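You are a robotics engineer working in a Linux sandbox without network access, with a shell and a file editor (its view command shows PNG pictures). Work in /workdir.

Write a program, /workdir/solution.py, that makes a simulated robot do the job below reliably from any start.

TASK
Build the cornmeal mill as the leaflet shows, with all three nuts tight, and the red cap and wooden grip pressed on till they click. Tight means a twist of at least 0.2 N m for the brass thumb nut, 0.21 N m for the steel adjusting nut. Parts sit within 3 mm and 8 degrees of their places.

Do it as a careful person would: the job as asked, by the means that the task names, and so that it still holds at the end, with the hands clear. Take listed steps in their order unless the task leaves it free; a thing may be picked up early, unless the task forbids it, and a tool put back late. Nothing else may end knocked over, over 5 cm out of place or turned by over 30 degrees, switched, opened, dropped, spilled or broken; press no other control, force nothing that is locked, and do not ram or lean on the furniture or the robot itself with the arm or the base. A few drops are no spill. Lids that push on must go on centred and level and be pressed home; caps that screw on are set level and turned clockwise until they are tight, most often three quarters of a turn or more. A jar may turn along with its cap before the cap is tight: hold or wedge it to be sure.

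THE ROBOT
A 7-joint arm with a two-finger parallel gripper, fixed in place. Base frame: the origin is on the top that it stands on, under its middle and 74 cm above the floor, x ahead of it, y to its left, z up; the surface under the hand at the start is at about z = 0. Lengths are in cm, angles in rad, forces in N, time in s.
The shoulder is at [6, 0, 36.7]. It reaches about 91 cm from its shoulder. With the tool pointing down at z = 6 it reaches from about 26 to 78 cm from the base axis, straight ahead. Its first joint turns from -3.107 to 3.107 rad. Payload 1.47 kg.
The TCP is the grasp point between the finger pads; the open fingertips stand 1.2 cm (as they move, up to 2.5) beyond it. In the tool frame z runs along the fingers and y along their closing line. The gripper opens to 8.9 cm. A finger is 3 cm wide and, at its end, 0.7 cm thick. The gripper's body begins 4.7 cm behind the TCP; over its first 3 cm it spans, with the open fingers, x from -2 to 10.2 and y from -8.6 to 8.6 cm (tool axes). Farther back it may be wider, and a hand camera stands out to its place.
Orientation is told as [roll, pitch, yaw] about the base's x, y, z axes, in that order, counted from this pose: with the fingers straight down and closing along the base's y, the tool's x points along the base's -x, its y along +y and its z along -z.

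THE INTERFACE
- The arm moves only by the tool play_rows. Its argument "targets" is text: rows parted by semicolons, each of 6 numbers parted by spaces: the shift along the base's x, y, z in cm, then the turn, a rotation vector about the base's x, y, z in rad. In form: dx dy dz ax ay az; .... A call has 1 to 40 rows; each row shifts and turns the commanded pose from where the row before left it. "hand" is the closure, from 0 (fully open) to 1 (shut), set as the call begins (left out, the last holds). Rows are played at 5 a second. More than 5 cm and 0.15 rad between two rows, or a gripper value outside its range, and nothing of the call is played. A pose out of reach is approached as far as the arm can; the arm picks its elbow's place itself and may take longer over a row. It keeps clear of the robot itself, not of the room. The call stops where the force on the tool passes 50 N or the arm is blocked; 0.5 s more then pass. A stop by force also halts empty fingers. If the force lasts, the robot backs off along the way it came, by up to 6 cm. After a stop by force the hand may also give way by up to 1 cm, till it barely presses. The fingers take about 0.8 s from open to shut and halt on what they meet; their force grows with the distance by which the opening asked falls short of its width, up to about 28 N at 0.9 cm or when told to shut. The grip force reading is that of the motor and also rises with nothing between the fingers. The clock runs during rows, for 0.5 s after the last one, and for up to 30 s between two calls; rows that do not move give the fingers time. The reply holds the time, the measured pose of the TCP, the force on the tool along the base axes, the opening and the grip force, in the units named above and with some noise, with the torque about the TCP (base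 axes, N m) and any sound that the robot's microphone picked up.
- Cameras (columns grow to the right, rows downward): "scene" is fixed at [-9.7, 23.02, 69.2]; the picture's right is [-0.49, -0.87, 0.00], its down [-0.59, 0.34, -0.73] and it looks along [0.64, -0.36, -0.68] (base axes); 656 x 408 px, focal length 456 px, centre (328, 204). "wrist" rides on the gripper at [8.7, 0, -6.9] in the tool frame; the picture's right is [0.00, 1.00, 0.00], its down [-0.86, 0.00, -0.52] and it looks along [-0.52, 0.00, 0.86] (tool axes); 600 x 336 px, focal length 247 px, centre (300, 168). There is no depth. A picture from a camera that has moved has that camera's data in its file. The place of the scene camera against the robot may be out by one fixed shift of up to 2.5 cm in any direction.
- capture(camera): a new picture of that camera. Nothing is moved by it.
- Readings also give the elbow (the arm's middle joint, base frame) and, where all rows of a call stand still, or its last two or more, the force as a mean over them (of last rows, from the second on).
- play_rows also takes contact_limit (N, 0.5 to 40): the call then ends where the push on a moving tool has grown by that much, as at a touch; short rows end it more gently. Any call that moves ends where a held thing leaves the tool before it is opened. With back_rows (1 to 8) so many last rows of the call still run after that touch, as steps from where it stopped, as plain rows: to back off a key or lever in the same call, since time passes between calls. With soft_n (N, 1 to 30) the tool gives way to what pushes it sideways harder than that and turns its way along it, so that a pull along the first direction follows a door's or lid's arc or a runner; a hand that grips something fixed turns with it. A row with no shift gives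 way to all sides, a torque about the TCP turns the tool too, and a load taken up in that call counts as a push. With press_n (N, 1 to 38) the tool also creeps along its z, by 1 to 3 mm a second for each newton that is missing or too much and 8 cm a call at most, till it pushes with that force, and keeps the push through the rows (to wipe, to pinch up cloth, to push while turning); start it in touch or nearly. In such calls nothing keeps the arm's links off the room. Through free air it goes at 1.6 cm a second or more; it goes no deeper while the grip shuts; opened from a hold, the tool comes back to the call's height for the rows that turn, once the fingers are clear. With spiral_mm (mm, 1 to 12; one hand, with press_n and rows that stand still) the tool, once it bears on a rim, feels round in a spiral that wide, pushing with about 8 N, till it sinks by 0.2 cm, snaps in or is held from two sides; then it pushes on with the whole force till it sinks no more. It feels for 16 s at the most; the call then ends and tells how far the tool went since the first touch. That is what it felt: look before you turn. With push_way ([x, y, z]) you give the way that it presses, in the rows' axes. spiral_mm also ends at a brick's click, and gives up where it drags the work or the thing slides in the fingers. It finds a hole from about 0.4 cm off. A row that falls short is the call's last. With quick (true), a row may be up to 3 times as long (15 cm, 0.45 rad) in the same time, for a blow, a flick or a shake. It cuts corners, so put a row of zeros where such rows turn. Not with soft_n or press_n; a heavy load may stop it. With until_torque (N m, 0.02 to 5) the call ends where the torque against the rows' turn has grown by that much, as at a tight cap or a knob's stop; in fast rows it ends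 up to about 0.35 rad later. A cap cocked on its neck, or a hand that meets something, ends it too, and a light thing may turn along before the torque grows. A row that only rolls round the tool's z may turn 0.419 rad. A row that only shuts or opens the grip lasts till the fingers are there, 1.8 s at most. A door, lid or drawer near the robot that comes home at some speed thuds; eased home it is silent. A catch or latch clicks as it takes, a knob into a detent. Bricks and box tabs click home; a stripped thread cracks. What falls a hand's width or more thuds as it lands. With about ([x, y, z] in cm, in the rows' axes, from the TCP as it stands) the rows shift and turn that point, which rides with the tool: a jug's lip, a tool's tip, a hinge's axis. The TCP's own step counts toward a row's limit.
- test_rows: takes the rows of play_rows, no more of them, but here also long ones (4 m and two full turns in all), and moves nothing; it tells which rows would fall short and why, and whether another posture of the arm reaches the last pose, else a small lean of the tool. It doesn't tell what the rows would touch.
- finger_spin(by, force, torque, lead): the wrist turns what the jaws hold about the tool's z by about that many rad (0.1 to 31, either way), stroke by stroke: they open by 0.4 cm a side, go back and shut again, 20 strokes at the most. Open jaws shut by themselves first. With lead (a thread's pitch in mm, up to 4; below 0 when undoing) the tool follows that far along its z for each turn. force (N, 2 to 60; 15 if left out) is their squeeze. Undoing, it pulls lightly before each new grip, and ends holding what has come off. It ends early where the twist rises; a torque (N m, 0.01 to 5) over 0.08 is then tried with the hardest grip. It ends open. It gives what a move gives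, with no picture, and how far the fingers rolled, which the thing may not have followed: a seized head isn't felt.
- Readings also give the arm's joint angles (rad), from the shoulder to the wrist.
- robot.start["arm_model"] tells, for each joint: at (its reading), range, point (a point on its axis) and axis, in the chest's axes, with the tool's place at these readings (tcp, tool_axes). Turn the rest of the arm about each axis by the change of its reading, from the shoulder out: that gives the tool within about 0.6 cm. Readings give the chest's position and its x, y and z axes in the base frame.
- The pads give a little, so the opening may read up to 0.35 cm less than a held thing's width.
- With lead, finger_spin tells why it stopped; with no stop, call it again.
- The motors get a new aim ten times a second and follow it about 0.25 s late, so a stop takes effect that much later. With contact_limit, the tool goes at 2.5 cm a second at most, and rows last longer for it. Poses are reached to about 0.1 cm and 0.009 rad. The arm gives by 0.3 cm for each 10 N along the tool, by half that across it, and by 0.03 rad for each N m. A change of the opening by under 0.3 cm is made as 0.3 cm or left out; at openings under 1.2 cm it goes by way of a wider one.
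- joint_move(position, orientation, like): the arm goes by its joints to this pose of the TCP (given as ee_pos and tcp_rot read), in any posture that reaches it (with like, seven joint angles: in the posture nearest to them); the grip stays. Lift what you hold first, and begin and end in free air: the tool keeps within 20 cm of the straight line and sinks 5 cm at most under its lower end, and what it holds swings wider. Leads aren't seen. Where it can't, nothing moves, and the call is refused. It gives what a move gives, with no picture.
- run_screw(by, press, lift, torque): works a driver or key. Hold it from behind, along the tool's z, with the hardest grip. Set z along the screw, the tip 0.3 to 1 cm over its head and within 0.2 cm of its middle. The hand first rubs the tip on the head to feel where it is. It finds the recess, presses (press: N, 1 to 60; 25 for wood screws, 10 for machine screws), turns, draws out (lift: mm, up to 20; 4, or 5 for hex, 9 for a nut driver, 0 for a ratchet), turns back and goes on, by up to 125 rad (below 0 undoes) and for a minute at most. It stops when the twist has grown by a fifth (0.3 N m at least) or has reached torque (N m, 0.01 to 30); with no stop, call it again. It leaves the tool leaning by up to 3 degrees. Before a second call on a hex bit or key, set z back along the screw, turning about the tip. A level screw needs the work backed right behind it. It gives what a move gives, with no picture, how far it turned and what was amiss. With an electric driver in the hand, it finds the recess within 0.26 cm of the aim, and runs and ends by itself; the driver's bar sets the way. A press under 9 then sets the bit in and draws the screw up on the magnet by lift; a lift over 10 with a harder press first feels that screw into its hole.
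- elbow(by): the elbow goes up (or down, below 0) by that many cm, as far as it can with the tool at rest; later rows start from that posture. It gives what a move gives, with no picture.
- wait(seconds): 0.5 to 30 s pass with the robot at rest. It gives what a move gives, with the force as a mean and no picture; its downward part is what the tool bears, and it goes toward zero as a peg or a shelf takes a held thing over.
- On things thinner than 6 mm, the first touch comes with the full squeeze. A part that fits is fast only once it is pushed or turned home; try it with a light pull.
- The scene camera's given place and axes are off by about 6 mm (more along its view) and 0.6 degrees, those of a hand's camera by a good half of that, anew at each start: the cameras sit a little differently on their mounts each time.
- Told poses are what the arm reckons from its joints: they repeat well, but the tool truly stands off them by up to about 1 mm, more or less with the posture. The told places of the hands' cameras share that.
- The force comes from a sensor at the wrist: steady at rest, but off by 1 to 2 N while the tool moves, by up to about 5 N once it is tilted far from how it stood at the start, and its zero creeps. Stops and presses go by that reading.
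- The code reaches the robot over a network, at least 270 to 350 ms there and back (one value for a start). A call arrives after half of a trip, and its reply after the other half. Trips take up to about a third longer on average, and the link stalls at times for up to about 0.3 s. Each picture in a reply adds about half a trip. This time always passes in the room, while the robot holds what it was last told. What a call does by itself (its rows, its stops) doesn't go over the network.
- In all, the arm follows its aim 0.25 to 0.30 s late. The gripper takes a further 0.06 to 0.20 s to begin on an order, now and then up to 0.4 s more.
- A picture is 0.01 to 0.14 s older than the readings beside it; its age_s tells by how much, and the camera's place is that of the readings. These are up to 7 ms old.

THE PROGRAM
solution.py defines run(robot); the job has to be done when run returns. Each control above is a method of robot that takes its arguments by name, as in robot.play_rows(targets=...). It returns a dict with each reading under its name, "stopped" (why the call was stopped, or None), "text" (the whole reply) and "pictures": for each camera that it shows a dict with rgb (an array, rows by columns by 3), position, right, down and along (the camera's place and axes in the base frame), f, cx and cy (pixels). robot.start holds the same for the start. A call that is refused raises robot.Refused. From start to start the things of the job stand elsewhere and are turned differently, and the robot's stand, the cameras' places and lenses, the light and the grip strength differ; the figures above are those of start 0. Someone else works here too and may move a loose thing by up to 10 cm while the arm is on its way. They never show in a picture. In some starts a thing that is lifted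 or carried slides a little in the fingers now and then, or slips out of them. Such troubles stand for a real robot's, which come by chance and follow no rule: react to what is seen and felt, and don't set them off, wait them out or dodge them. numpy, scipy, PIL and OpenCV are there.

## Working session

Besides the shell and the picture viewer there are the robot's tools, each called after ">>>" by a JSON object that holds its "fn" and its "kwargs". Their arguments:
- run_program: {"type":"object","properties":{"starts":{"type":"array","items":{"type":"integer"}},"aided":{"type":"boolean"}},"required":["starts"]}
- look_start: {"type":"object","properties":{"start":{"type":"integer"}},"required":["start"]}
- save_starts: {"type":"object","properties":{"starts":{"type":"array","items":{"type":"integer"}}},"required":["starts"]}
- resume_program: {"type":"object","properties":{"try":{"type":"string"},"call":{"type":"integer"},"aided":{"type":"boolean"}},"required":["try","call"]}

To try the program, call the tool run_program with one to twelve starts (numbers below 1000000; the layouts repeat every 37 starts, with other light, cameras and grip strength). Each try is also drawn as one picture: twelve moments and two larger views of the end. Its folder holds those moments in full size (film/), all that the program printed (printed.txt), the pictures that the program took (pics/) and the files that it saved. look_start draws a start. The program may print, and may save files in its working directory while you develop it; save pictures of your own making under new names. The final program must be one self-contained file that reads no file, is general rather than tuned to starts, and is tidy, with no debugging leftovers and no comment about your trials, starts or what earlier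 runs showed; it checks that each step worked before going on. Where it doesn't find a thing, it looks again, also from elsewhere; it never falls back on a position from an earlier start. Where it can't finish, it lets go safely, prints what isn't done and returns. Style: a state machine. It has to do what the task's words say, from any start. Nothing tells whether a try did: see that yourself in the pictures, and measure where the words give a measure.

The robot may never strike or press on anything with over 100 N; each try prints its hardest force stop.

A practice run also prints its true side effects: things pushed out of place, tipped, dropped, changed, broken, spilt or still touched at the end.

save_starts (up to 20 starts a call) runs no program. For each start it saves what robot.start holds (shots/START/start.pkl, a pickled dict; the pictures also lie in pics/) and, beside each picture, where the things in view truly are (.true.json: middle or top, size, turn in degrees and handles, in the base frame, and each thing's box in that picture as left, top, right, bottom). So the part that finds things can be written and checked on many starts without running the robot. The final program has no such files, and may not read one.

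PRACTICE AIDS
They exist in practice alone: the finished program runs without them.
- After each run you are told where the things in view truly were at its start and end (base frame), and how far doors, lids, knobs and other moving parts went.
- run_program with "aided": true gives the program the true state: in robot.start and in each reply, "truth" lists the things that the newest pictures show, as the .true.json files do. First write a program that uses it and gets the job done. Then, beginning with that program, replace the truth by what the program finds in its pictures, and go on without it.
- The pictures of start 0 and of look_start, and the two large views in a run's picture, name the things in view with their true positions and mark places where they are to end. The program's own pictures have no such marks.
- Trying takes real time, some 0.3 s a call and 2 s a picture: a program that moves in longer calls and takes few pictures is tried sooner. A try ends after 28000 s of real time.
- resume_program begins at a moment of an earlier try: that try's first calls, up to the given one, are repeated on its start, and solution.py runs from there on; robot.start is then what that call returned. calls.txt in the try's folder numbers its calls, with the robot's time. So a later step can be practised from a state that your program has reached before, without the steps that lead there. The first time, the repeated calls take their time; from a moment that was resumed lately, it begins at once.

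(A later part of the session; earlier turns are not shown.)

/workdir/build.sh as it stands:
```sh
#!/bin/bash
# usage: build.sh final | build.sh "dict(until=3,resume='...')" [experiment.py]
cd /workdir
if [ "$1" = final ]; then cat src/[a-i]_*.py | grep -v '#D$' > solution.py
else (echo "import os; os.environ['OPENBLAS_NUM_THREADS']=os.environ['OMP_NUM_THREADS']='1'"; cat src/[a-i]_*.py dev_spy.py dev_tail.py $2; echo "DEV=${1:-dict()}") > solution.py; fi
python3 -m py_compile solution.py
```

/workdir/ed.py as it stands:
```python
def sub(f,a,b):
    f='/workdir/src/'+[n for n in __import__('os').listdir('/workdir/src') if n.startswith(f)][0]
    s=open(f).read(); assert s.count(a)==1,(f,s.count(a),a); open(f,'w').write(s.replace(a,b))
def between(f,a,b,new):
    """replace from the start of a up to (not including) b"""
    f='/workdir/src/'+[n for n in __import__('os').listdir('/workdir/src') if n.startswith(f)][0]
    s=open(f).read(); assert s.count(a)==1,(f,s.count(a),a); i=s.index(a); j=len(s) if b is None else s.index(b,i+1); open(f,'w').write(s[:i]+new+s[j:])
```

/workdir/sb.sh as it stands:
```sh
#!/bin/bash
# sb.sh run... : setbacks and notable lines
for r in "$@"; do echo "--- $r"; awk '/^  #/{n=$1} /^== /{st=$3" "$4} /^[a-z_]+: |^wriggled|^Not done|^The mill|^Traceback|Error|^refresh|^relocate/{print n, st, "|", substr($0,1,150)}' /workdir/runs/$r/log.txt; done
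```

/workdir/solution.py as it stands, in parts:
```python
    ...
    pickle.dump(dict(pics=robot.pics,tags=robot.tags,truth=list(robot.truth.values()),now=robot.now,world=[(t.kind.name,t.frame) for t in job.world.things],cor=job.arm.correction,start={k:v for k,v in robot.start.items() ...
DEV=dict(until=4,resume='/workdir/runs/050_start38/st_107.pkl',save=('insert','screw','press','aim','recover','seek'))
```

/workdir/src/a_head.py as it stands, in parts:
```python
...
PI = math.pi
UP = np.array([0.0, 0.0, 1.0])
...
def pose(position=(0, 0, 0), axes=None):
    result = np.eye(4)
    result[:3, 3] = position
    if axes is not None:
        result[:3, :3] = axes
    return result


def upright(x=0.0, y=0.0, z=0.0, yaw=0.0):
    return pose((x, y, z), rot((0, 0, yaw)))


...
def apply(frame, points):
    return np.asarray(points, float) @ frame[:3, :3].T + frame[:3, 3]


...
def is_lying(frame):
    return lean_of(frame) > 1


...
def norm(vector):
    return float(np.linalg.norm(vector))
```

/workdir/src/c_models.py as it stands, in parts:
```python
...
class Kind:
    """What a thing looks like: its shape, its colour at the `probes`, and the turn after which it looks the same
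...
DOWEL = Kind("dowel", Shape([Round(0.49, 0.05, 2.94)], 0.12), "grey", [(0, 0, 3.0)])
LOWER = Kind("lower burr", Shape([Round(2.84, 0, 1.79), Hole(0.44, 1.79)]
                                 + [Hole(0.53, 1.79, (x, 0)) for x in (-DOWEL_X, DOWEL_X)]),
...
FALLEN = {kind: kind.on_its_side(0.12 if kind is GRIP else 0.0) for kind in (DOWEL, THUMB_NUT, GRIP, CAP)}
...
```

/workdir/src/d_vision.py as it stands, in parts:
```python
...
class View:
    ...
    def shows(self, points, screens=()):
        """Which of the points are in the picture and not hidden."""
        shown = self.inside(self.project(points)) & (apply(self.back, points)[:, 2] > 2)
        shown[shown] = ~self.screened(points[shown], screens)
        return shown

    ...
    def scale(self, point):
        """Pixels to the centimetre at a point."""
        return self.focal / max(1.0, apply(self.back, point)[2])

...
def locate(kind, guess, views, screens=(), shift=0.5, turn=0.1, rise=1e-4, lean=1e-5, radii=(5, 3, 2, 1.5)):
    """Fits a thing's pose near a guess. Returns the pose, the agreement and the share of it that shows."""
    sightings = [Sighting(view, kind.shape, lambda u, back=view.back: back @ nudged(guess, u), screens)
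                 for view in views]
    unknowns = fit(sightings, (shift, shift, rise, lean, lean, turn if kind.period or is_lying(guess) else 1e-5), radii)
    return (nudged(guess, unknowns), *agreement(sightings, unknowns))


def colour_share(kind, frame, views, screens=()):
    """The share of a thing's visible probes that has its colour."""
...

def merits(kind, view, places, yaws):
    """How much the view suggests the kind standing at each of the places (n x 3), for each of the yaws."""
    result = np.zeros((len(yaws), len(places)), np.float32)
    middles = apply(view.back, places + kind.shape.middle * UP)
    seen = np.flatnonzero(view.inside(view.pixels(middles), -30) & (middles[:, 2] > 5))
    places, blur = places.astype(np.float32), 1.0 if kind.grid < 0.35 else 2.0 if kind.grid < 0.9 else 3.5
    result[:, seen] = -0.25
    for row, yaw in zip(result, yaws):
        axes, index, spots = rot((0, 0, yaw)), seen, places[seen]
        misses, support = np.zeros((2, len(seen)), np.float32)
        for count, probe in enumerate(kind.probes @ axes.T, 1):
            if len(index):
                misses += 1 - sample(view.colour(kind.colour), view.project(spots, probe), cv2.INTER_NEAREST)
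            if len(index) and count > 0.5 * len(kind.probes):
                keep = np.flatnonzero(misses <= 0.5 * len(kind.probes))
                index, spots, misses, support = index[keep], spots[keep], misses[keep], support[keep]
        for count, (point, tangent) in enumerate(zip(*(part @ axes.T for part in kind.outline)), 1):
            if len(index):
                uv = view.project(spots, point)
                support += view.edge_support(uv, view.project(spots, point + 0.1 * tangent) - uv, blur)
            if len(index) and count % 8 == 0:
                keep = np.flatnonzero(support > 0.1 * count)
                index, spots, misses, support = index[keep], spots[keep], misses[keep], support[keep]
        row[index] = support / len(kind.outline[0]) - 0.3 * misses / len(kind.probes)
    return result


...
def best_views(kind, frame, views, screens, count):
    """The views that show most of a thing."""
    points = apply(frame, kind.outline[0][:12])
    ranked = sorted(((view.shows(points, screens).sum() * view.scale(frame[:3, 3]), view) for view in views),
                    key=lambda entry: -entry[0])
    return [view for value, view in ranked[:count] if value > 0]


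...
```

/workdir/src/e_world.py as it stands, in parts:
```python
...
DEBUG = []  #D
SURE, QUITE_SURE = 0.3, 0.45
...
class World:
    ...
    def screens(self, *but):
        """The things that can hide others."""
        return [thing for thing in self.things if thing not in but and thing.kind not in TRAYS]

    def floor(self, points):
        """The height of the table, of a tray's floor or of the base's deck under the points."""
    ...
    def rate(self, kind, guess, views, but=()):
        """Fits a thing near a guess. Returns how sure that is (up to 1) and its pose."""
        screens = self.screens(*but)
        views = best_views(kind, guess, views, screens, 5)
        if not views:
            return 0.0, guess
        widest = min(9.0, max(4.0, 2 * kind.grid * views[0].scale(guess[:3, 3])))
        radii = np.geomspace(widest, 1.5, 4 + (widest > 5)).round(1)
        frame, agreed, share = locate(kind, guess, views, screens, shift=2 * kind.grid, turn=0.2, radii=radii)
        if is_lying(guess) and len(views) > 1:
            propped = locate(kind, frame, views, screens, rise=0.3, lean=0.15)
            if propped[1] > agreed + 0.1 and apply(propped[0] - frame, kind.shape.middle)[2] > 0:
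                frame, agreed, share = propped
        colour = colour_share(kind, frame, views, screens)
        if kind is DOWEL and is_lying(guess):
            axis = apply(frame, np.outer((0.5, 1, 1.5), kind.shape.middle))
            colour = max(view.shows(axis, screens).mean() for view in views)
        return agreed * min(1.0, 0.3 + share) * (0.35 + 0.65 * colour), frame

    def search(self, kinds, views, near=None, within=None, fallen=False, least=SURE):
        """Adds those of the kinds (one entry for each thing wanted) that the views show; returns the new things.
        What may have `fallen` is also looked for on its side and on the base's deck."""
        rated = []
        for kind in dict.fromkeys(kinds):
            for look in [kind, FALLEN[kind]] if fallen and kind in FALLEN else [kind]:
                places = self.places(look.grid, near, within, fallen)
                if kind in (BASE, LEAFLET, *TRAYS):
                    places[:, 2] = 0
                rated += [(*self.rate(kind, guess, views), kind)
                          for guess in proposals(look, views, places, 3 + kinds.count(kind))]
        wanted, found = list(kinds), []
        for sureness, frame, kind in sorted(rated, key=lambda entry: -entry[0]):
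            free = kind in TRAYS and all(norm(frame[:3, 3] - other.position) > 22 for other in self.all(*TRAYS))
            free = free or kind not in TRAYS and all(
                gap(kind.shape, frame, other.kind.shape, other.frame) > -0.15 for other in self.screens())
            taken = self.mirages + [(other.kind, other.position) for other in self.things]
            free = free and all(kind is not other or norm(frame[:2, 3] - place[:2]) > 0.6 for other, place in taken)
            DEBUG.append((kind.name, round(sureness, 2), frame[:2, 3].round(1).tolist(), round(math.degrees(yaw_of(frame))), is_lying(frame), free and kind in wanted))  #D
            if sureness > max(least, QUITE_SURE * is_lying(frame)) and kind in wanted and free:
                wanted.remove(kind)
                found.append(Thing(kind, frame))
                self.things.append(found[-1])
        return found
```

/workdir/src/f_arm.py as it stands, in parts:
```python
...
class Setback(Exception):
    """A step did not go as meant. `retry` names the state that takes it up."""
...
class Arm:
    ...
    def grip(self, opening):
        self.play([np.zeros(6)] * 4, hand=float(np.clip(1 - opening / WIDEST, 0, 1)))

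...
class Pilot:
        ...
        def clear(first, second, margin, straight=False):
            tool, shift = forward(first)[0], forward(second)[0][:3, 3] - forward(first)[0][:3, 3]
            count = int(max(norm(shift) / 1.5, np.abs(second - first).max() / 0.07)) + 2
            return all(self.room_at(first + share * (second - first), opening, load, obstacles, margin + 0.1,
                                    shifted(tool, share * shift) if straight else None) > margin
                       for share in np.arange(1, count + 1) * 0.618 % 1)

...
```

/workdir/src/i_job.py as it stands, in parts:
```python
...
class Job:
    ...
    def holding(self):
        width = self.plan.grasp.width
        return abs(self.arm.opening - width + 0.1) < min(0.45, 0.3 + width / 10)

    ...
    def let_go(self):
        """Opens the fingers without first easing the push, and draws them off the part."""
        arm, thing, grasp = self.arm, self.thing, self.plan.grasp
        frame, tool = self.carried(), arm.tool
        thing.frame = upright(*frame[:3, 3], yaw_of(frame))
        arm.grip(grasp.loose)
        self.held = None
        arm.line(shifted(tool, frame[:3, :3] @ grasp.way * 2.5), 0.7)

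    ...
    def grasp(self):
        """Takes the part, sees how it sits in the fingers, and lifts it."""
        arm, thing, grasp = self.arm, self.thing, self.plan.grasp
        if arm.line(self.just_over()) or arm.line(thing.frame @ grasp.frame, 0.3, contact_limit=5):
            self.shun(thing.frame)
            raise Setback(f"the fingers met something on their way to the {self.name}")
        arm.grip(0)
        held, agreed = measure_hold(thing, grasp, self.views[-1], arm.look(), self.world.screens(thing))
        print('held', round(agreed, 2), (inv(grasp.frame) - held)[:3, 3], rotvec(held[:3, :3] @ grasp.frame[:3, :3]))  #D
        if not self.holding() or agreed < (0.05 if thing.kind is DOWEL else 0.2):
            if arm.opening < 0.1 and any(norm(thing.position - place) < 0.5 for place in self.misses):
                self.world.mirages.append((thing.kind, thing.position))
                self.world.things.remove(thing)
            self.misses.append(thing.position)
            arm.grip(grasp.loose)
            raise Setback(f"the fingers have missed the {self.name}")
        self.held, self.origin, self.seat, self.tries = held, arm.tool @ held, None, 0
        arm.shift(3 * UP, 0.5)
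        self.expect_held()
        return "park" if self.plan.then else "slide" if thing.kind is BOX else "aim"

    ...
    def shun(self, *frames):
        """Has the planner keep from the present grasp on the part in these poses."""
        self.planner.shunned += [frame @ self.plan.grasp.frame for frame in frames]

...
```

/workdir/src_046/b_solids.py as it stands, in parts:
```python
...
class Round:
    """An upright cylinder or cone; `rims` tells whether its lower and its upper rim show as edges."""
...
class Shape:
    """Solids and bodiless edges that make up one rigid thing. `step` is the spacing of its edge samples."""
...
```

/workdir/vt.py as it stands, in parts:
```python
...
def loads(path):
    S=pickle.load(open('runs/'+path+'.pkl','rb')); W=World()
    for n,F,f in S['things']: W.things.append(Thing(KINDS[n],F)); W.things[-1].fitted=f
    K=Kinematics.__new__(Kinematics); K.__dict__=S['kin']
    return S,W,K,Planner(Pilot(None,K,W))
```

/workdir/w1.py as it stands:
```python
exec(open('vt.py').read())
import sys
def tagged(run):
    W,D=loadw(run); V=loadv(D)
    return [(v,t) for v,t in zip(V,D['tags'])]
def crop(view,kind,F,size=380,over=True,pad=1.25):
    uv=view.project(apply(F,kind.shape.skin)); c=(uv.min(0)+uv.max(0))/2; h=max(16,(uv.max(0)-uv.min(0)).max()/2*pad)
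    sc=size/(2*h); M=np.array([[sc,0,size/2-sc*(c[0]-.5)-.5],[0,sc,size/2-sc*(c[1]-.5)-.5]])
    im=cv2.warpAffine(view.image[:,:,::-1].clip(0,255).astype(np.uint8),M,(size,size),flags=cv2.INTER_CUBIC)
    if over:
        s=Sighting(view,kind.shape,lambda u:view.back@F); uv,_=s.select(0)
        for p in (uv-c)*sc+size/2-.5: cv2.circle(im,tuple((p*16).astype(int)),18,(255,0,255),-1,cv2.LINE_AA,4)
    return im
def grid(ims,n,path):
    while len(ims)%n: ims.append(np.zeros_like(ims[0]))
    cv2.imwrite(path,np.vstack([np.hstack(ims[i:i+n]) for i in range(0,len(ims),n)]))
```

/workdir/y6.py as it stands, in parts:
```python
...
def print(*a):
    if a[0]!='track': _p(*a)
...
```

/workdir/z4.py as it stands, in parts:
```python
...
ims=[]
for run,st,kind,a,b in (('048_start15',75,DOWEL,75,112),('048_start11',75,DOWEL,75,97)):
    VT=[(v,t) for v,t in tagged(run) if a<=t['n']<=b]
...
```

>>> {"fn": "resume_program", "kwargs": {"try": "050_start38", "call": 107, "aided": true}}

```text
start 38: the program ran to its end; ended at 942 s after 409 calls; force stops 0; side effects: none; picture: runs/051_start38/film.png
truly, at the start (base frame, cm): cornmeal mill base middle [43.0, 29.7, 10.3], turned 2.0 degrees; meal scoop box middle [25.8, 26.6, 1.8], turned 0.0 degrees; steel dowel middle [11.0, 45.5, 2.2], turned 0.0 degrees; steel dowel middle [16.0, 45.5, 2.2], turned 0.0 degrees; lower grinding burr middle [11.5, 37.5, 1.3], turned 0.0 degrees; bronze bearing middle [19.0, 37.5, 0.9], turned 0.0 degrees; upper grinding burr middle [26.2, 43.0, 4.7], turned 0.0 degrees; green burr housing middle [69.5, 44.0, 3.3], turned 0.0 degrees; cream hopper middle [77.2, 33.5, 2.5], turned 0.0 degrees; green crank middle [74.0, 22.8, 2.2], turned 0.0 degrees; black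 spacer middle [20.7, 6.1, 0.5], turned -34.0 degrees; brass thumb nut middle [11.0, 30.0, 1.3], turned 0.0 degrees; brass thumb nut middle [18.0, 30.0, 1.3], turned 0.0 degrees; steel adjusting nut middle [18.0, 23.0, 1.1], turned 0.0 degrees; red spindle cap middle [63.0, 26.5, 1.3], turned 0.0 degrees; wooden crank grip middle [64.0, 34.0, 2.8], turned 0.0 degrees
truly, at the end (base frame, cm): cornmeal mill base middle [43.0, 29.8, 10.3], turned 2.0 degrees; meal scoop box middle [43.1, 28.1, 2.6], turned 2.0 degrees; steel dowel middle [41.2, 31.5, 6.3], turned -89.0 degrees; steel dowel middle [44.7, 31.6, 6.3], turned 107.0 degrees; lower grinding burr middle [42.9, 31.6, 7.1], turned -179.0 degrees; bronze bearing middle [19.0, 37.5, 0.9], turned 0.0 degrees; upper grinding burr middle [26.2, 43.0, 4.7], turned 0.0 degrees; green burr housing middle [69.5, 44.0, 3.3], turned 0.0 degrees; cream hopper middle [77.2, 33.5, 2.5], turned 0.0 degrees; green crank middle [74.0, 22.8, 2.2], turned 0.0 degrees; black spacer middle [20.7, 6.1, 0.5], turned -34.0 degrees; brass thumb nut middle [11.0, 30.0, 1.3], turned 0.0 degrees; brass thumb nut middle [18.0, 30.0, 1.3], turned 0.0 degrees; steel adjusting nut middle [18.0, 23.0, 1.1], turned 0.0 degrees; red spindle cap middle [63.0, 26.5, 1.3], turned 0.0 degrees; wooden crank grip middle [64.0, 34.0, 2.8], turned 0.0 degrees
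```

```bash
cd /workdir; ./sb.sh 051_start38; grep '^==\|^confirm\|^held' runs/051_start38/log.txt | tr '\n' ';' | sed 's/ dowel//g; s/== //g' | cut -c1-2500
```

```text
--- 051_start38
#163 dowel  | insert: the dowel has slid off its seat
#183 dowel  | press: the dowel is not on its seat
#207 dowel  | approach: the dowel is not where it was
#293 dowel  | drag: the dowel can't be reached
#302 dowel  | drag: the dowel can't be reached
#368 dowel  | grasp: the fingers have missed the dowel
#382 dowel  | grasp: the fingers have missed the dowel
#396 dowel  | grasp: the fingers have missed the dowel
#410 dowel  | grasp: the fingers have missed the dowel
#424 dowel  | grasp: the fingers have missed the dowel
choose;seek;choose;approach;confirm rack 0.8 [ 0.023  0.021 -0.   ] 0.001;confirm rack 0.8 [-0.001  0.007 -0.   ] -0.001;grasp;held 0.39 [ 0.054 -0.009  0.014] [-0.002 -0.001 -0.001];aim;insert;recover;aim;insert;release;press;recover;choose;seek;choose;approach;confirm 0.37 [-0.031 -0.005 -0.   ] -0.006;choose;approach;confirm 0.51 [ 0.024 -0.056 -0.   ] 3.075;confirm 0.34 [ 0.033  0.013 -0.   ] 0.152;grasp;held 0.35 [ 0.065  0.    -0.044] [0. 0. 0.];park;choose;approach;confirm 0.64 [-0.103  0.03  -0.   ] -0.0;confirm 0.59 [ 0.064 -0.025  0.   ] -0.0;grasp;held 0.25 [ 0.083 -0.007  0.02 ] [-0.002 -0.003 -0.004];aim;insert;release;press;advance;choose;drag;seek;choose;drag;seek;choose;approach;confirm 0.6 [-0.123 -0.131 -0.   ] 0.079;confirm 0.67 [-0.019  0.001 -0.   ] -0.064;grasp;held 0.4 [0.083 0.    0.015] [0. 0. 0.];park;choose;approach;confirm 0.58 [-0.038  0.08  -0.   ] -0.0;confirm 0.49 [ 0.082 -0.011 -0.   ] 0.0;grasp;held 0.0 [-0.045 -0.005  0.042] [-0.001  0.002  0.001];recover;choose;approach;confirm 0.59 [ 0.01  -0.023  0.   ] -0.0;confirm 0.51 [-0.039  0.009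 -0.   ] 0.0;grasp;held 0.0 [-0.008 -0.006  0.051] [-0.001  0.002  0.001];recover;choose;approach;confirm 0.57 [-0.01  -0.004 -0.   ] -0.0;confirm 0.5 [ 0.041  0.011 -0.   ] -0.0;grasp;held 0.0 [-0.002 -0.004  0.056] [-0.001  0.002  0.001];recover;choose;approach;confirm 0.58 [-0.019 -0.007  0.   ] -0.0;confirm 0.54 [ 0.096  0.013 -0.   ] 0.0;grasp;held 0.0 [ 0.051 -0.005  0.022] [-0.001  0.002  0.001];recover;choose;approach;confirm 0.56 [-0.077  0.011  0.   ] -0.0;confirm 0.51 [-0.094  0.013  0.   ] -0.0;grasp;held 0.0 [0.017 0.008 0.069] [0.002 0.004 0.001];recover;choose;approach;confirm 0.59 [ 0.035 -0.008 -0.   ] -0.0;confirm 0.55 [ 0.054  0.001 -0.   ] -0.0;grasp;held 0.06 [-0.031  0.007  0.047] [ 0.002 -0.004 -0.002];aim;insert;release;press;advance;choose lower burr;approach lower burr;confirm lower burr 0.8 [-0.045 -0.002  0.   ] -0.001;confirm lower burr 0.77 [-0.002  0.01   0.   ] -0.001;grasp lower burr;held 0.81 [0.014 0.007 0.049] [ 0.002 -0.001  0.001];aim lower burr;insert lower burr;release lower burr;check lower burr;advance lower burr;choose bearing;
```

```bash
cd /workdir && export OMP_NUM_THREADS=1 OPENBLAS_NUM_THREADS=1 && cat > z5.py <<'EOF'
exec(open('w1.py').read())
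T=tagged('051_start38'); ims=[]
last=None
for v,t in T:
    d=[(F[:3,3].round(1).tolist(),'L' if is_lying(F) else 'U',f) for n,F,f in t['things'] if n=='dowel']
    tr=[(x['centre'],x['tilt']) for x in t['truth'] if 'dowel' in x['name']]
    if t['n']<330 and (t['state']=='seek' or d!=last) : print(t['n'],t['state'],' '.join(f'{a}{b}{"F"*c}' for a,b,c in d).replace(', ',' '),'||',str(tr).replace(', ',' '))
    last=d
    if t['state']=='seek' and t['n']<125: ims.append(cv2.resize(v.image[:,:,::-1].astype(np.uint8),(600,336)))
    if 360<t['n']<372: ims.append(cv2.resize(crop(v,DOWEL,t['frame'],336,True,2.5),(336,336))); ims[-1]=np.hstack([ims[-1],np.zeros((336,264,3),np.uint8)])
grid(ims,2,'v.png')
EOF
python3 z5.py | cut -c1-170
```

```text
114 seek [16.1 45.5 0.7]U || [([40.3 32.0 6.7] 90) ([16.0 45.5 2.2] 0)]
118 seek [16.1 45.5 0.7]U || [([40.3 32.0 6.7] 90) ([16.0 45.5 2.2] 0)]
124 approach [16.1 45.5 0.7]U [12.4 19.0 0.9]L || [([40.3 32.0 6.7] 90) ([16.0 45.5 2.2] 0)]
150 insert [41.1 31.4 7.6]U [12.4 19.0 0.9]L || [([40.5 32.1 7.0] 57) ([41.4 31.4 8.4] 12)]
162 insert [41.2 31.5 6.8]U [12.4 19.0 0.9]L || [([40.5 32.5 6.7] 90) ([41.6 30.9 7.7] 20)]
169 aim [41.2 31.0 6.1]U [12.4 19.0 0.9]L || [([40.4 32.5 6.7] 90) ([41.5 31.4 10.4] 157)]
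190 seek [12.4 19.0 0.9]L || [([40.3 32.5 6.7] 90) ([43.4 29.4 6.7] 89)]
194 seek [12.4 19.0 0.9]L || [([40.3 32.5 6.7] 90) ([43.4 29.4 6.7] 89)]
198 seek [12.4 19.0 0.9]L || [([40.3 32.5 6.7] 90) ([43.4 29.4 6.7] 89)]
201 seek [12.4 19.0 0.9]L || [([40.3 32.5 6.7] 90) ([43.4 29.4 6.7] 89)]
207 approach [12.4 19.0 0.9]L [41.2 31.2 6.7]L || [([40.3 32.5 6.7] 90) ([43.4 29.4 6.7] 89)]
213 approach [12.4 19.0 0.9]L [40.7 31.0 6.7]L || [([40.3 32.5 6.7] 90) ([43.4 29.4 6.7] 89)]
241 approach [15.4 19.0 0.9]L [25.3 35.9 0.4]U || [([25.2 35.9 1.9] 0) ([43.4 29.4 6.7] 89)]
244 approach [15.4 19.0 0.9]L [25.2 36.0 0.4]U || [([25.2 35.9 1.9] 0) ([43.4 29.4 6.7] 89)]
249 grasp [15.4 19.0 0.9]L [25.3 35.9 0.4]U || [([25.2 36.0 1.9] 0) ([43.4 29.4 6.7] 89)]
299 seek [41.1 31.5 4.7]UF || [([41.2 31.5 6.3] 1) ([43.4 29.4 6.7] 89)]
302 seek [41.1 31.5 4.7]UF || [([41.2 31.5 6.3] 1) ([43.4 29.4 6.7] 89)]
306 seek [41.1 31.5 4.7]UF || [([41.2 31.5 6.3] 1) ([43.4 29.4 6.7] 89)]
309 seek [41.1 31.5 4.7]UF || [([41.2 31.5 6.3] 1) ([43.4 29.4 6.7] 89)]
313 seek [41.1 31.5 4.7]UF || [([41.2 31.5 6.3] 1) ([43.4 29.4 6.7] 89)]
316 seek [41.1 31.5 4.7]UF || [([41.2 31.5 6.3] 1) ([43.4 29.4 6.7] 89)]
321 seek [41.1 31.5 4.7]UF || [([41.2 31.5 6.3] 1) ([43.4 29.4 6.7] 89)]
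324 seek [41.1 31.5 4.7]UF || [([41.2 31.5 6.3] 1) ([43.4 29.4 6.7] 89)]
328 seek [41.1 31.5 4.7]UF || [([41.2 31.5 6.3] 1) ([43.4 29.4 6.7] 89)]
```

View /workdir/v.png

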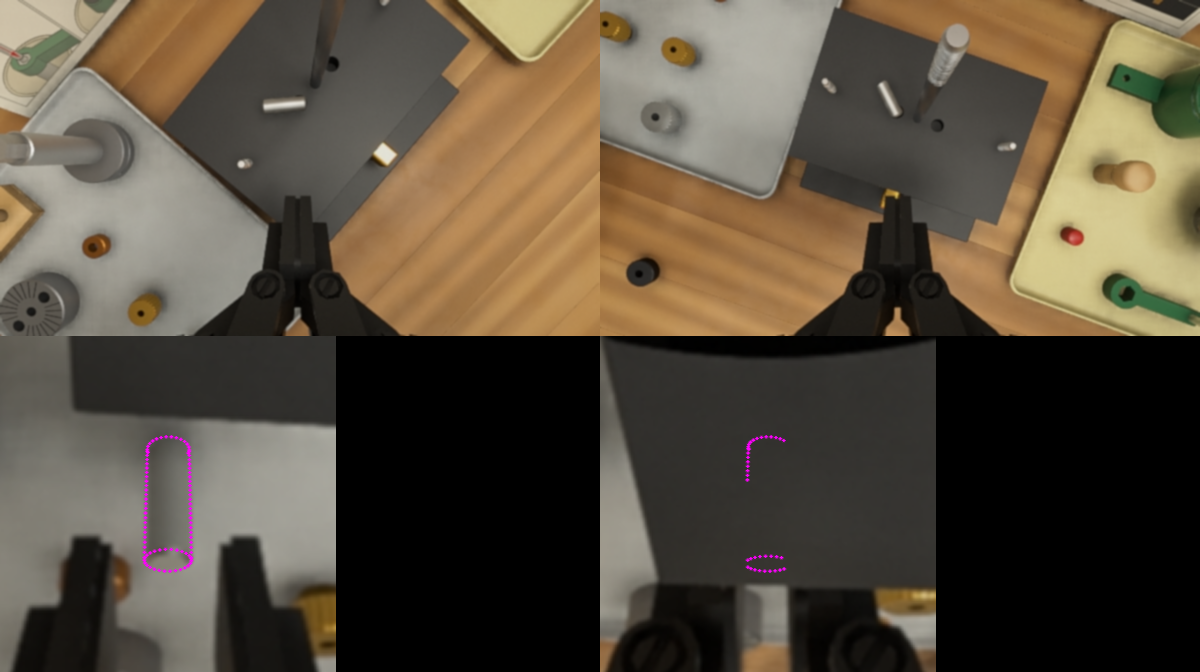

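```bash
cd /workdir && export OMP_NUM_THREADS=1 OPENBLAS_NUM_THREADS=1 && cat > e1.py <<'EOF'
exec(open('ed.py').read())
sub('e', '''            colour = max(view.shows(axis, screens).mean() for view in views)
''', '''            colour = max(view.shows(axis, screens).mean() for view in views)
            beyond = [locate(kind, frame @ upright(z=z), views, screens, radii=())[1] for z in (-3.3, 3.3)]
            agreed -= 0.7 * max(0.0, np.mean(beyond))
''')
sub('e', '''        """Fits a thing near a guess. Returns how sure that is (up to 1) and its pose."""''',
 '''        """Fits a thing near a guess. Returns how sure that is (up to 1) and its pose. A lying dowel is told from a rod
        or a rim in that its edges do not go on beyond its ends."""''')
between('i', "        if not self.holding() or agreed < (0.05", "            arm.grip(grasp.loose)\n            raise Setback(f\"the fingers have missed", '''        if not self.holding() or agreed < (0.05 if thing.kind is DOWEL else 0.2) and len(self.misses) < 2:
            if arm.opening < 0.1 and any(norm(thing.position - place) < 0.5 for place in self.misses):
                self.world.mirages.append((thing.kind, thing.position))
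                self.world.things.remove(thing)
            self.misses.append(thing.position)
            self.shun(thing.frame)
''')
EOF
python3 e1.py; cat > z5.py <<'EOF'
exec(open('w1.py').read())
for run,st,rng in (('051_start38','050_start38/st_107',(110,120)),('051_start38','050_start38/st_107',(186,202)),('051_start38','050_start38/st_178',(296,330)),('048_start15','048_start15/st_75',(75,112)),('048_start11','048_start11/st_75',(75,97))):
    VT=[(v,t) for v,t in tagged(run) if rng[0]<=t['n']<=rng[1] and t['state']=='seek']
    for k in range(2,min(len(VT),5)+1):
        S,W,K,P=loads(st); DEBUG.clear(); f=W.search([DOWEL],[v for v,t in VT[:k]][-3:],fallen=True,least=QUITE_SURE)
        tr=[x['centre'][:2] for x in VT[k-1][1]['truth'] if 'dowel' in x['name'] and x['tilt']>45]
        print(run,VT[k-1][1]['n'],tr,'|',' '.join(f"{d[1]}@{d[2]}{'L' if d[4] else 'U'}{'' if d[5] else 'x'}" for d in DEBUG[:4]).replace(', ',','),'found' if f else '')
EOF
python3 z5.py
```

```text
051_start38 118 [[40.3, 32.0]] | 0.46@[38.9,32.8]L 0.41@[41.5,31.2]Lx 0.39@[12.4,19.0]Lx 0.33@[11.2,37.1]Ux found
051_start38 194 [[40.3, 32.5], [43.4, 29.4]] | 0.38@[41.2,31.3]L 0.38@[39.9,34.0]L 0.37@[42.4,30.6]L 0.33@[11.3,37.0]Ux 
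051_start38 198 [[40.3, 32.5], [43.4, 29.4]] | 0.39@[41.2,31.2]L 0.38@[39.9,33.9]L 0.38@[42.1,30.2]L 0.33@[11.3,37.0]Ux 
051_start38 201 [[40.3, 32.5], [43.4, 29.4]] | 0.39@[41.2,31.2]L 0.39@[39.9,33.9]L 0.37@[42.1,30.2]L 0.37@[44.3,28.3]L 
051_start38 302 [[43.4, 29.4]] | 0.39@[31.1,42.3]L 0.27@[31.2,41.2]L 0.25@[9.5,-8.3]U 0.24@[13.4,36.6]Ux 
051_start38 306 [[43.4, 29.4]] | 0.51@[41.9,30.8]L 0.42@[40.1,32.4]Ux 0.4@[10.8,37.8]Ux 0.3@[12.5,37.6]Ux found
051_start38 309 [[43.4, 29.4]] | 0.42@[10.7,37.8]Ux 0.33@[12.5,37.9]Ux 0.25@[9.5,-8.3]U 0.12@[19.8,23.6]Lx 
051_start38 313 [[43.4, 29.4]] | 0.49@[14.0,37.9]Ux 0.41@[10.7,37.9]Ux 0.37@[12.3,37.8]Ux 0.21@[19.9,23.7]Lx 
048_start15 82 [[65.7, -32.8]] | 0.51@[64.5,-32.1]L 0.4@[67.1,-33.6]Lx 0.14@[65.0,-32.4]Ux 0.12@[66.4,-43.8]Ux found
048_start15 90 [[65.7, -32.8]] | 0.51@[64.5,-32.1]L 0.51@[67.1,-33.5]Lx 0.25@[59.8,-11.1]Ux 0.24@[65.1,-32.2]Ux found
048_start15 93 [[65.7, -32.8]] | 0.49@[64.5,-32.1]L 0.49@[67.1,-33.5]Lx 0.25@[59.8,-11.1]Ux 0.16@[56.9,-12.6]Ux found
048_start15 101 [[65.7, -32.8]] | 0.52@[64.5,-32.1]L 0.52@[67.1,-33.5]Lx 0.43@[64.9,-32.3]Ux 0.28@[59.7,-11.2]Ux found
048_start11 82 [[22.8, 23.5]] | 0.42@[34.5,46.3]L 0.38@[15.4,37.2]Ux 0.36@[36.2,45.3]L 0.36@[17.0,37.1]Ux 
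048_start11 86 [[22.8, 23.5]] | 0.47@[24.1,22.6]L 0.33@[21.4,24.0]Lx 0.33@[44.2,30.1]Ux 0.19@[17.1,37.1]Ux found
```

```bash
cd /workdir && export OMP_NUM_THREADS=1 OPENBLAS_NUM_THREADS=1 && cat > z6.py <<'EOF'
exec(open('w1.py').read())
R=(0.49,0.43,0.38,0.33)
KS=[Kind('dowel',Shape([Round(r,0.05+0*(0.49-r),2.94)],0.12),'grey',[(0,0,3.)]) for r in R]
for run,st in (('050_start38','050_start38/st_107'),('051_start38','050_start38/st_107'),('048_start15','048_start15/st_75'),('048_start11','048_start11/st_75')):
    S,W,K,P=loads(st); rows=[]
    for v,t in tagged(run):
        if t['state'] not in('seek','approach'): continue
        for x in t['truth']:
            if 'dowel' in x['name'] and x['tilt']>80:
                c=np.array(x['centre']); c[2]=W.floor(c[None])[0]
                if not v.shows(c[None]+.5*UP,W.screens())[0]: continue
                row=[v.scale(c)]
                for k in KS:
                    fits=[locate(k,upright(*c,np.radians(x['yaw'])+y)@FALLEN[DOWEL].rest,[v],W.screens(),0.3,0.1,radii=(4,3,2,1.5)) for y in (0,PI/2)]
                    F,a,_=max(fits,key=lambda f:f[1]); row.append(a)
                    if k is KS[0]: b=np.mean([locate(k,F@upright(z=z),[v],W.screens(),radii=())[1] for z in (-3.3,3.3)])
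                rows.append(row+[b])
    rows=np.array(rows)
    for lo,hi in ((0,10),(10,16),(16,99)):
        r=rows[(rows[:,0]>lo)&(rows[:,0]<=hi)]
        if len(r): print(run,lo,len(r),'mean',r[:,1:].mean(0).round(2),'min',r[:,1:-1].min(0).round(2),'maxb',r[:,-1].max().round(2))
EOF
python3 z6.py
```

```text
050_start38 0 1 mean [ 0.39  0.5   0.56  0.55 -0.04] min [0.39 0.5  0.56 0.55] maxb -0.04
050_start38 10 11 mean [0.55 0.59 0.65 0.67 0.  ] min [0.42 0.45 0.6  0.62] maxb 0.07
051_start38 0 5 mean [0.43 0.53 0.62 0.65 0.02] min [0.39 0.49 0.58 0.62] maxb 0.12
051_start38 10 26 mean [0.42 0.44 0.47 0.48 0.03] min [ 0.06  0.06  0.03 -0.01] maxb 0.11
051_start38 16 3 mean [ 0.4   0.29  0.2   0.18 -0.14] min [0.35 0.25 0.17 0.14] maxb -0.12
048_start15 0 12 mean [0.5  0.54 0.54 0.55 0.01] min [0.45 0.48 0.51 0.5 ] maxb 0.06
048_start15 10 21 mean [ 0.58  0.6   0.61  0.6  -0.01] min [0.41 0.48 0.47 0.42] maxb 0.07
048_start15 16 3 mean [ 0.55  0.51  0.56  0.51 -0.01] min [0.46 0.5  0.54 0.47] maxb 0.05
048_start11 0 3 mean [0.55 0.56 0.59 0.58 0.02] min [0.5  0.53 0.52 0.55] maxb 0.02
048_start11 10 11 mean [0.55 0.53 0.42 0.34 0.06] min [0.44 0.42 0.29 0.19] maxb 0.11
048_start11 16 7 mean [0.52 0.46 0.35 0.27 0.07] min [0.45 0.39 0.3  0.23] maxb 0.1
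```

```bash
cd /workdir && export OMP_NUM_THREADS=1 OPENBLAS_NUM_THREADS=1 && cat > e1.py <<'EOF'
exec(open('ed.py').read())
between('e', '''        """Fits a thing near a guess. Returns how sure''', "    def search(", '''        """Fits a thing near a guess. Returns how sure that is (up to 1) and its pose."""
        screens = self.screens(*but)
        views = best_views(kind, guess, views, screens, 5)
        looks = (kind, GLINT) if kind is DOWEL and is_lying(guess) else (kind,)
        return max((judge(look, guess, views, screens) for look in looks if views), key=lambda entry: entry[0],
                   default=(0.0, guess))

''')
sub('d', '''def merits(''', '''def judge(kind, guess, views, screens):
    """How sure a fit near the guess is, and its pose. What lies may be propped up at one end. A lying dowel is told
    from a rod or a rim in that its edges do not go on beyond its ends."""
    widest = min(9.0, max(4.0, 2 * kind.grid * views[0].scale(guess[:3, 3])))
    radii = np.geomspace(widest, 1.5, 4 + (widest > 5)).round(1)
    frame, agreed, share = locate(kind, guess, views, screens, shift=2 * kind.grid, turn=0.2, radii=radii)
    if is_lying(guess) and len(views) > 1:
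        propped = locate(kind, frame, views, screens, rise=0.3, lean=0.15)
        if propped[1] > agreed + 0.1 and apply(propped[0] - frame, kind.shape.middle)[2] > 0:
            frame, agreed, share = propped
    if is_lying(guess) and kind in (DOWEL, GLINT):
        axis = apply(frame, np.outer((0.5, 1, 1.5), kind.shape.middle))
        alike = max(view.shows(axis, screens).mean() for view in views)
        beyond = [locate(kind, frame @ upright(z=z), views, screens, radii=())[1] for z in (-3.3, 3.3)]
        agreed -= max(0.0, np.mean(beyond) - 0.05)
    else:
        alike = colour_share(kind, frame, views, screens)
    return agreed * min(1.0, 0.3 + share) * (0.35 + 0.65 * alike), frame


def merits(''')
sub('c', '''LOWER = Kind(''', '''GLINT = Kind("the bright stripe of a dowel on a dark ground", Shape([Round(0.36, 0.05, 2.94)], 0.12), "grey", [UP])
LOWER = Kind(''')
EOF
python3 e1.py; python3 z5.py
```

```text
051_start38 118 [[40.3, 32.0]] | 0.65@[41.2,30.9]L 0.65@[39.3,33.2]Lx 0.39@[12.5,18.8]Lx 0.33@[11.2,37.1]Ux found
051_start38 194 [[40.3, 32.5], [43.4, 29.4]] | 0.69@[39.8,33.9]L 0.69@[41.1,31.2]Lx 0.66@[42.4,30.5]Lx 0.35@[12.3,18.8]Lx found
051_start38 198 [[40.3, 32.5], [43.4, 29.4]] | 0.68@[39.8,33.9]L 0.67@[41.1,31.2]Lx 0.64@[42.2,30.3]Lx 0.33@[11.3,37.0]Ux found
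051_start38 201 [[40.3, 32.5], [43.4, 29.4]] | 0.66@[42.2,30.3]L 0.66@[44.4,28.4]Lx 0.64@[39.8,33.9]Lx 0.64@[41.1,31.2]Lx found
051_start38 302 [[43.4, 29.4]] | 0.42@[31.0,42.2]L 0.38@[30.9,19.2]L 0.28@[31.2,41.2]L 0.25@[9.5,-8.3]U 
051_start38 306 [[43.4, 29.4]] | 0.54@[41.9,30.8]L 0.42@[40.1,32.4]Ux 0.4@[10.8,37.8]Ux 0.3@[12.5,37.6]Ux found
051_start38 309 [[43.4, 29.4]] | 0.42@[10.7,37.8]Ux 0.33@[12.5,37.9]Ux 0.28@[19.9,23.7]Lx 0.25@[9.5,-8.3]U 
051_start38 313 [[43.4, 29.4]] | 0.49@[14.0,37.9]Ux 0.41@[10.7,37.9]Ux 0.37@[12.3,37.8]Ux 0.3@[19.9,23.7]Lx 
048_start15 82 [[65.7, -32.8]] | 0.59@[67.1,-33.7]L 0.59@[64.6,-32.0]Lx 0.14@[65.0,-32.4]Ux 0.12@[66.4,-43.8]Ux found
048_start15 90 [[65.7, -32.8]] | 0.62@[64.6,-31.9]L 0.61@[67.0,-33.6]Lx 0.27@[68.7,-10.6]Lx 0.25@[59.8,-11.1]Ux found
048_start15 93 [[65.7, -32.8]] | 0.6@[64.6,-32.0]L 0.6@[67.0,-33.7]Lx 0.25@[59.8,-11.1]Ux 0.16@[56.9,-12.6]Ux found
048_start15 101 [[65.7, -32.8]] | 0.64@[67.0,-33.7]L 0.64@[64.5,-31.9]Lx 0.43@[64.9,-32.3]Ux 0.28@[59.7,-11.2]Ux found
048_start11 82 [[22.8, 23.5]] | 0.6@[21.5,24.2]L 0.49@[36.3,45.2]Lx 0.43@[34.5,46.3]Lx 0.38@[15.4,37.2]Ux found
048_start11 86 [[22.8, 23.5]] | 0.62@[24.0,22.5]L 0.62@[21.5,24.2]Lx 0.33@[44.2,30.1]Ux 0.19@[17.1,37.1]Ux found
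```

```bash
cd /workdir && ./build.sh "dict(save=('insert','screw','press','aim','recover','seek'))"; awk 'length>120 && !/#D$/ {print FILENAME": "FNR}' src/*.py
```

```text
(no output)
```

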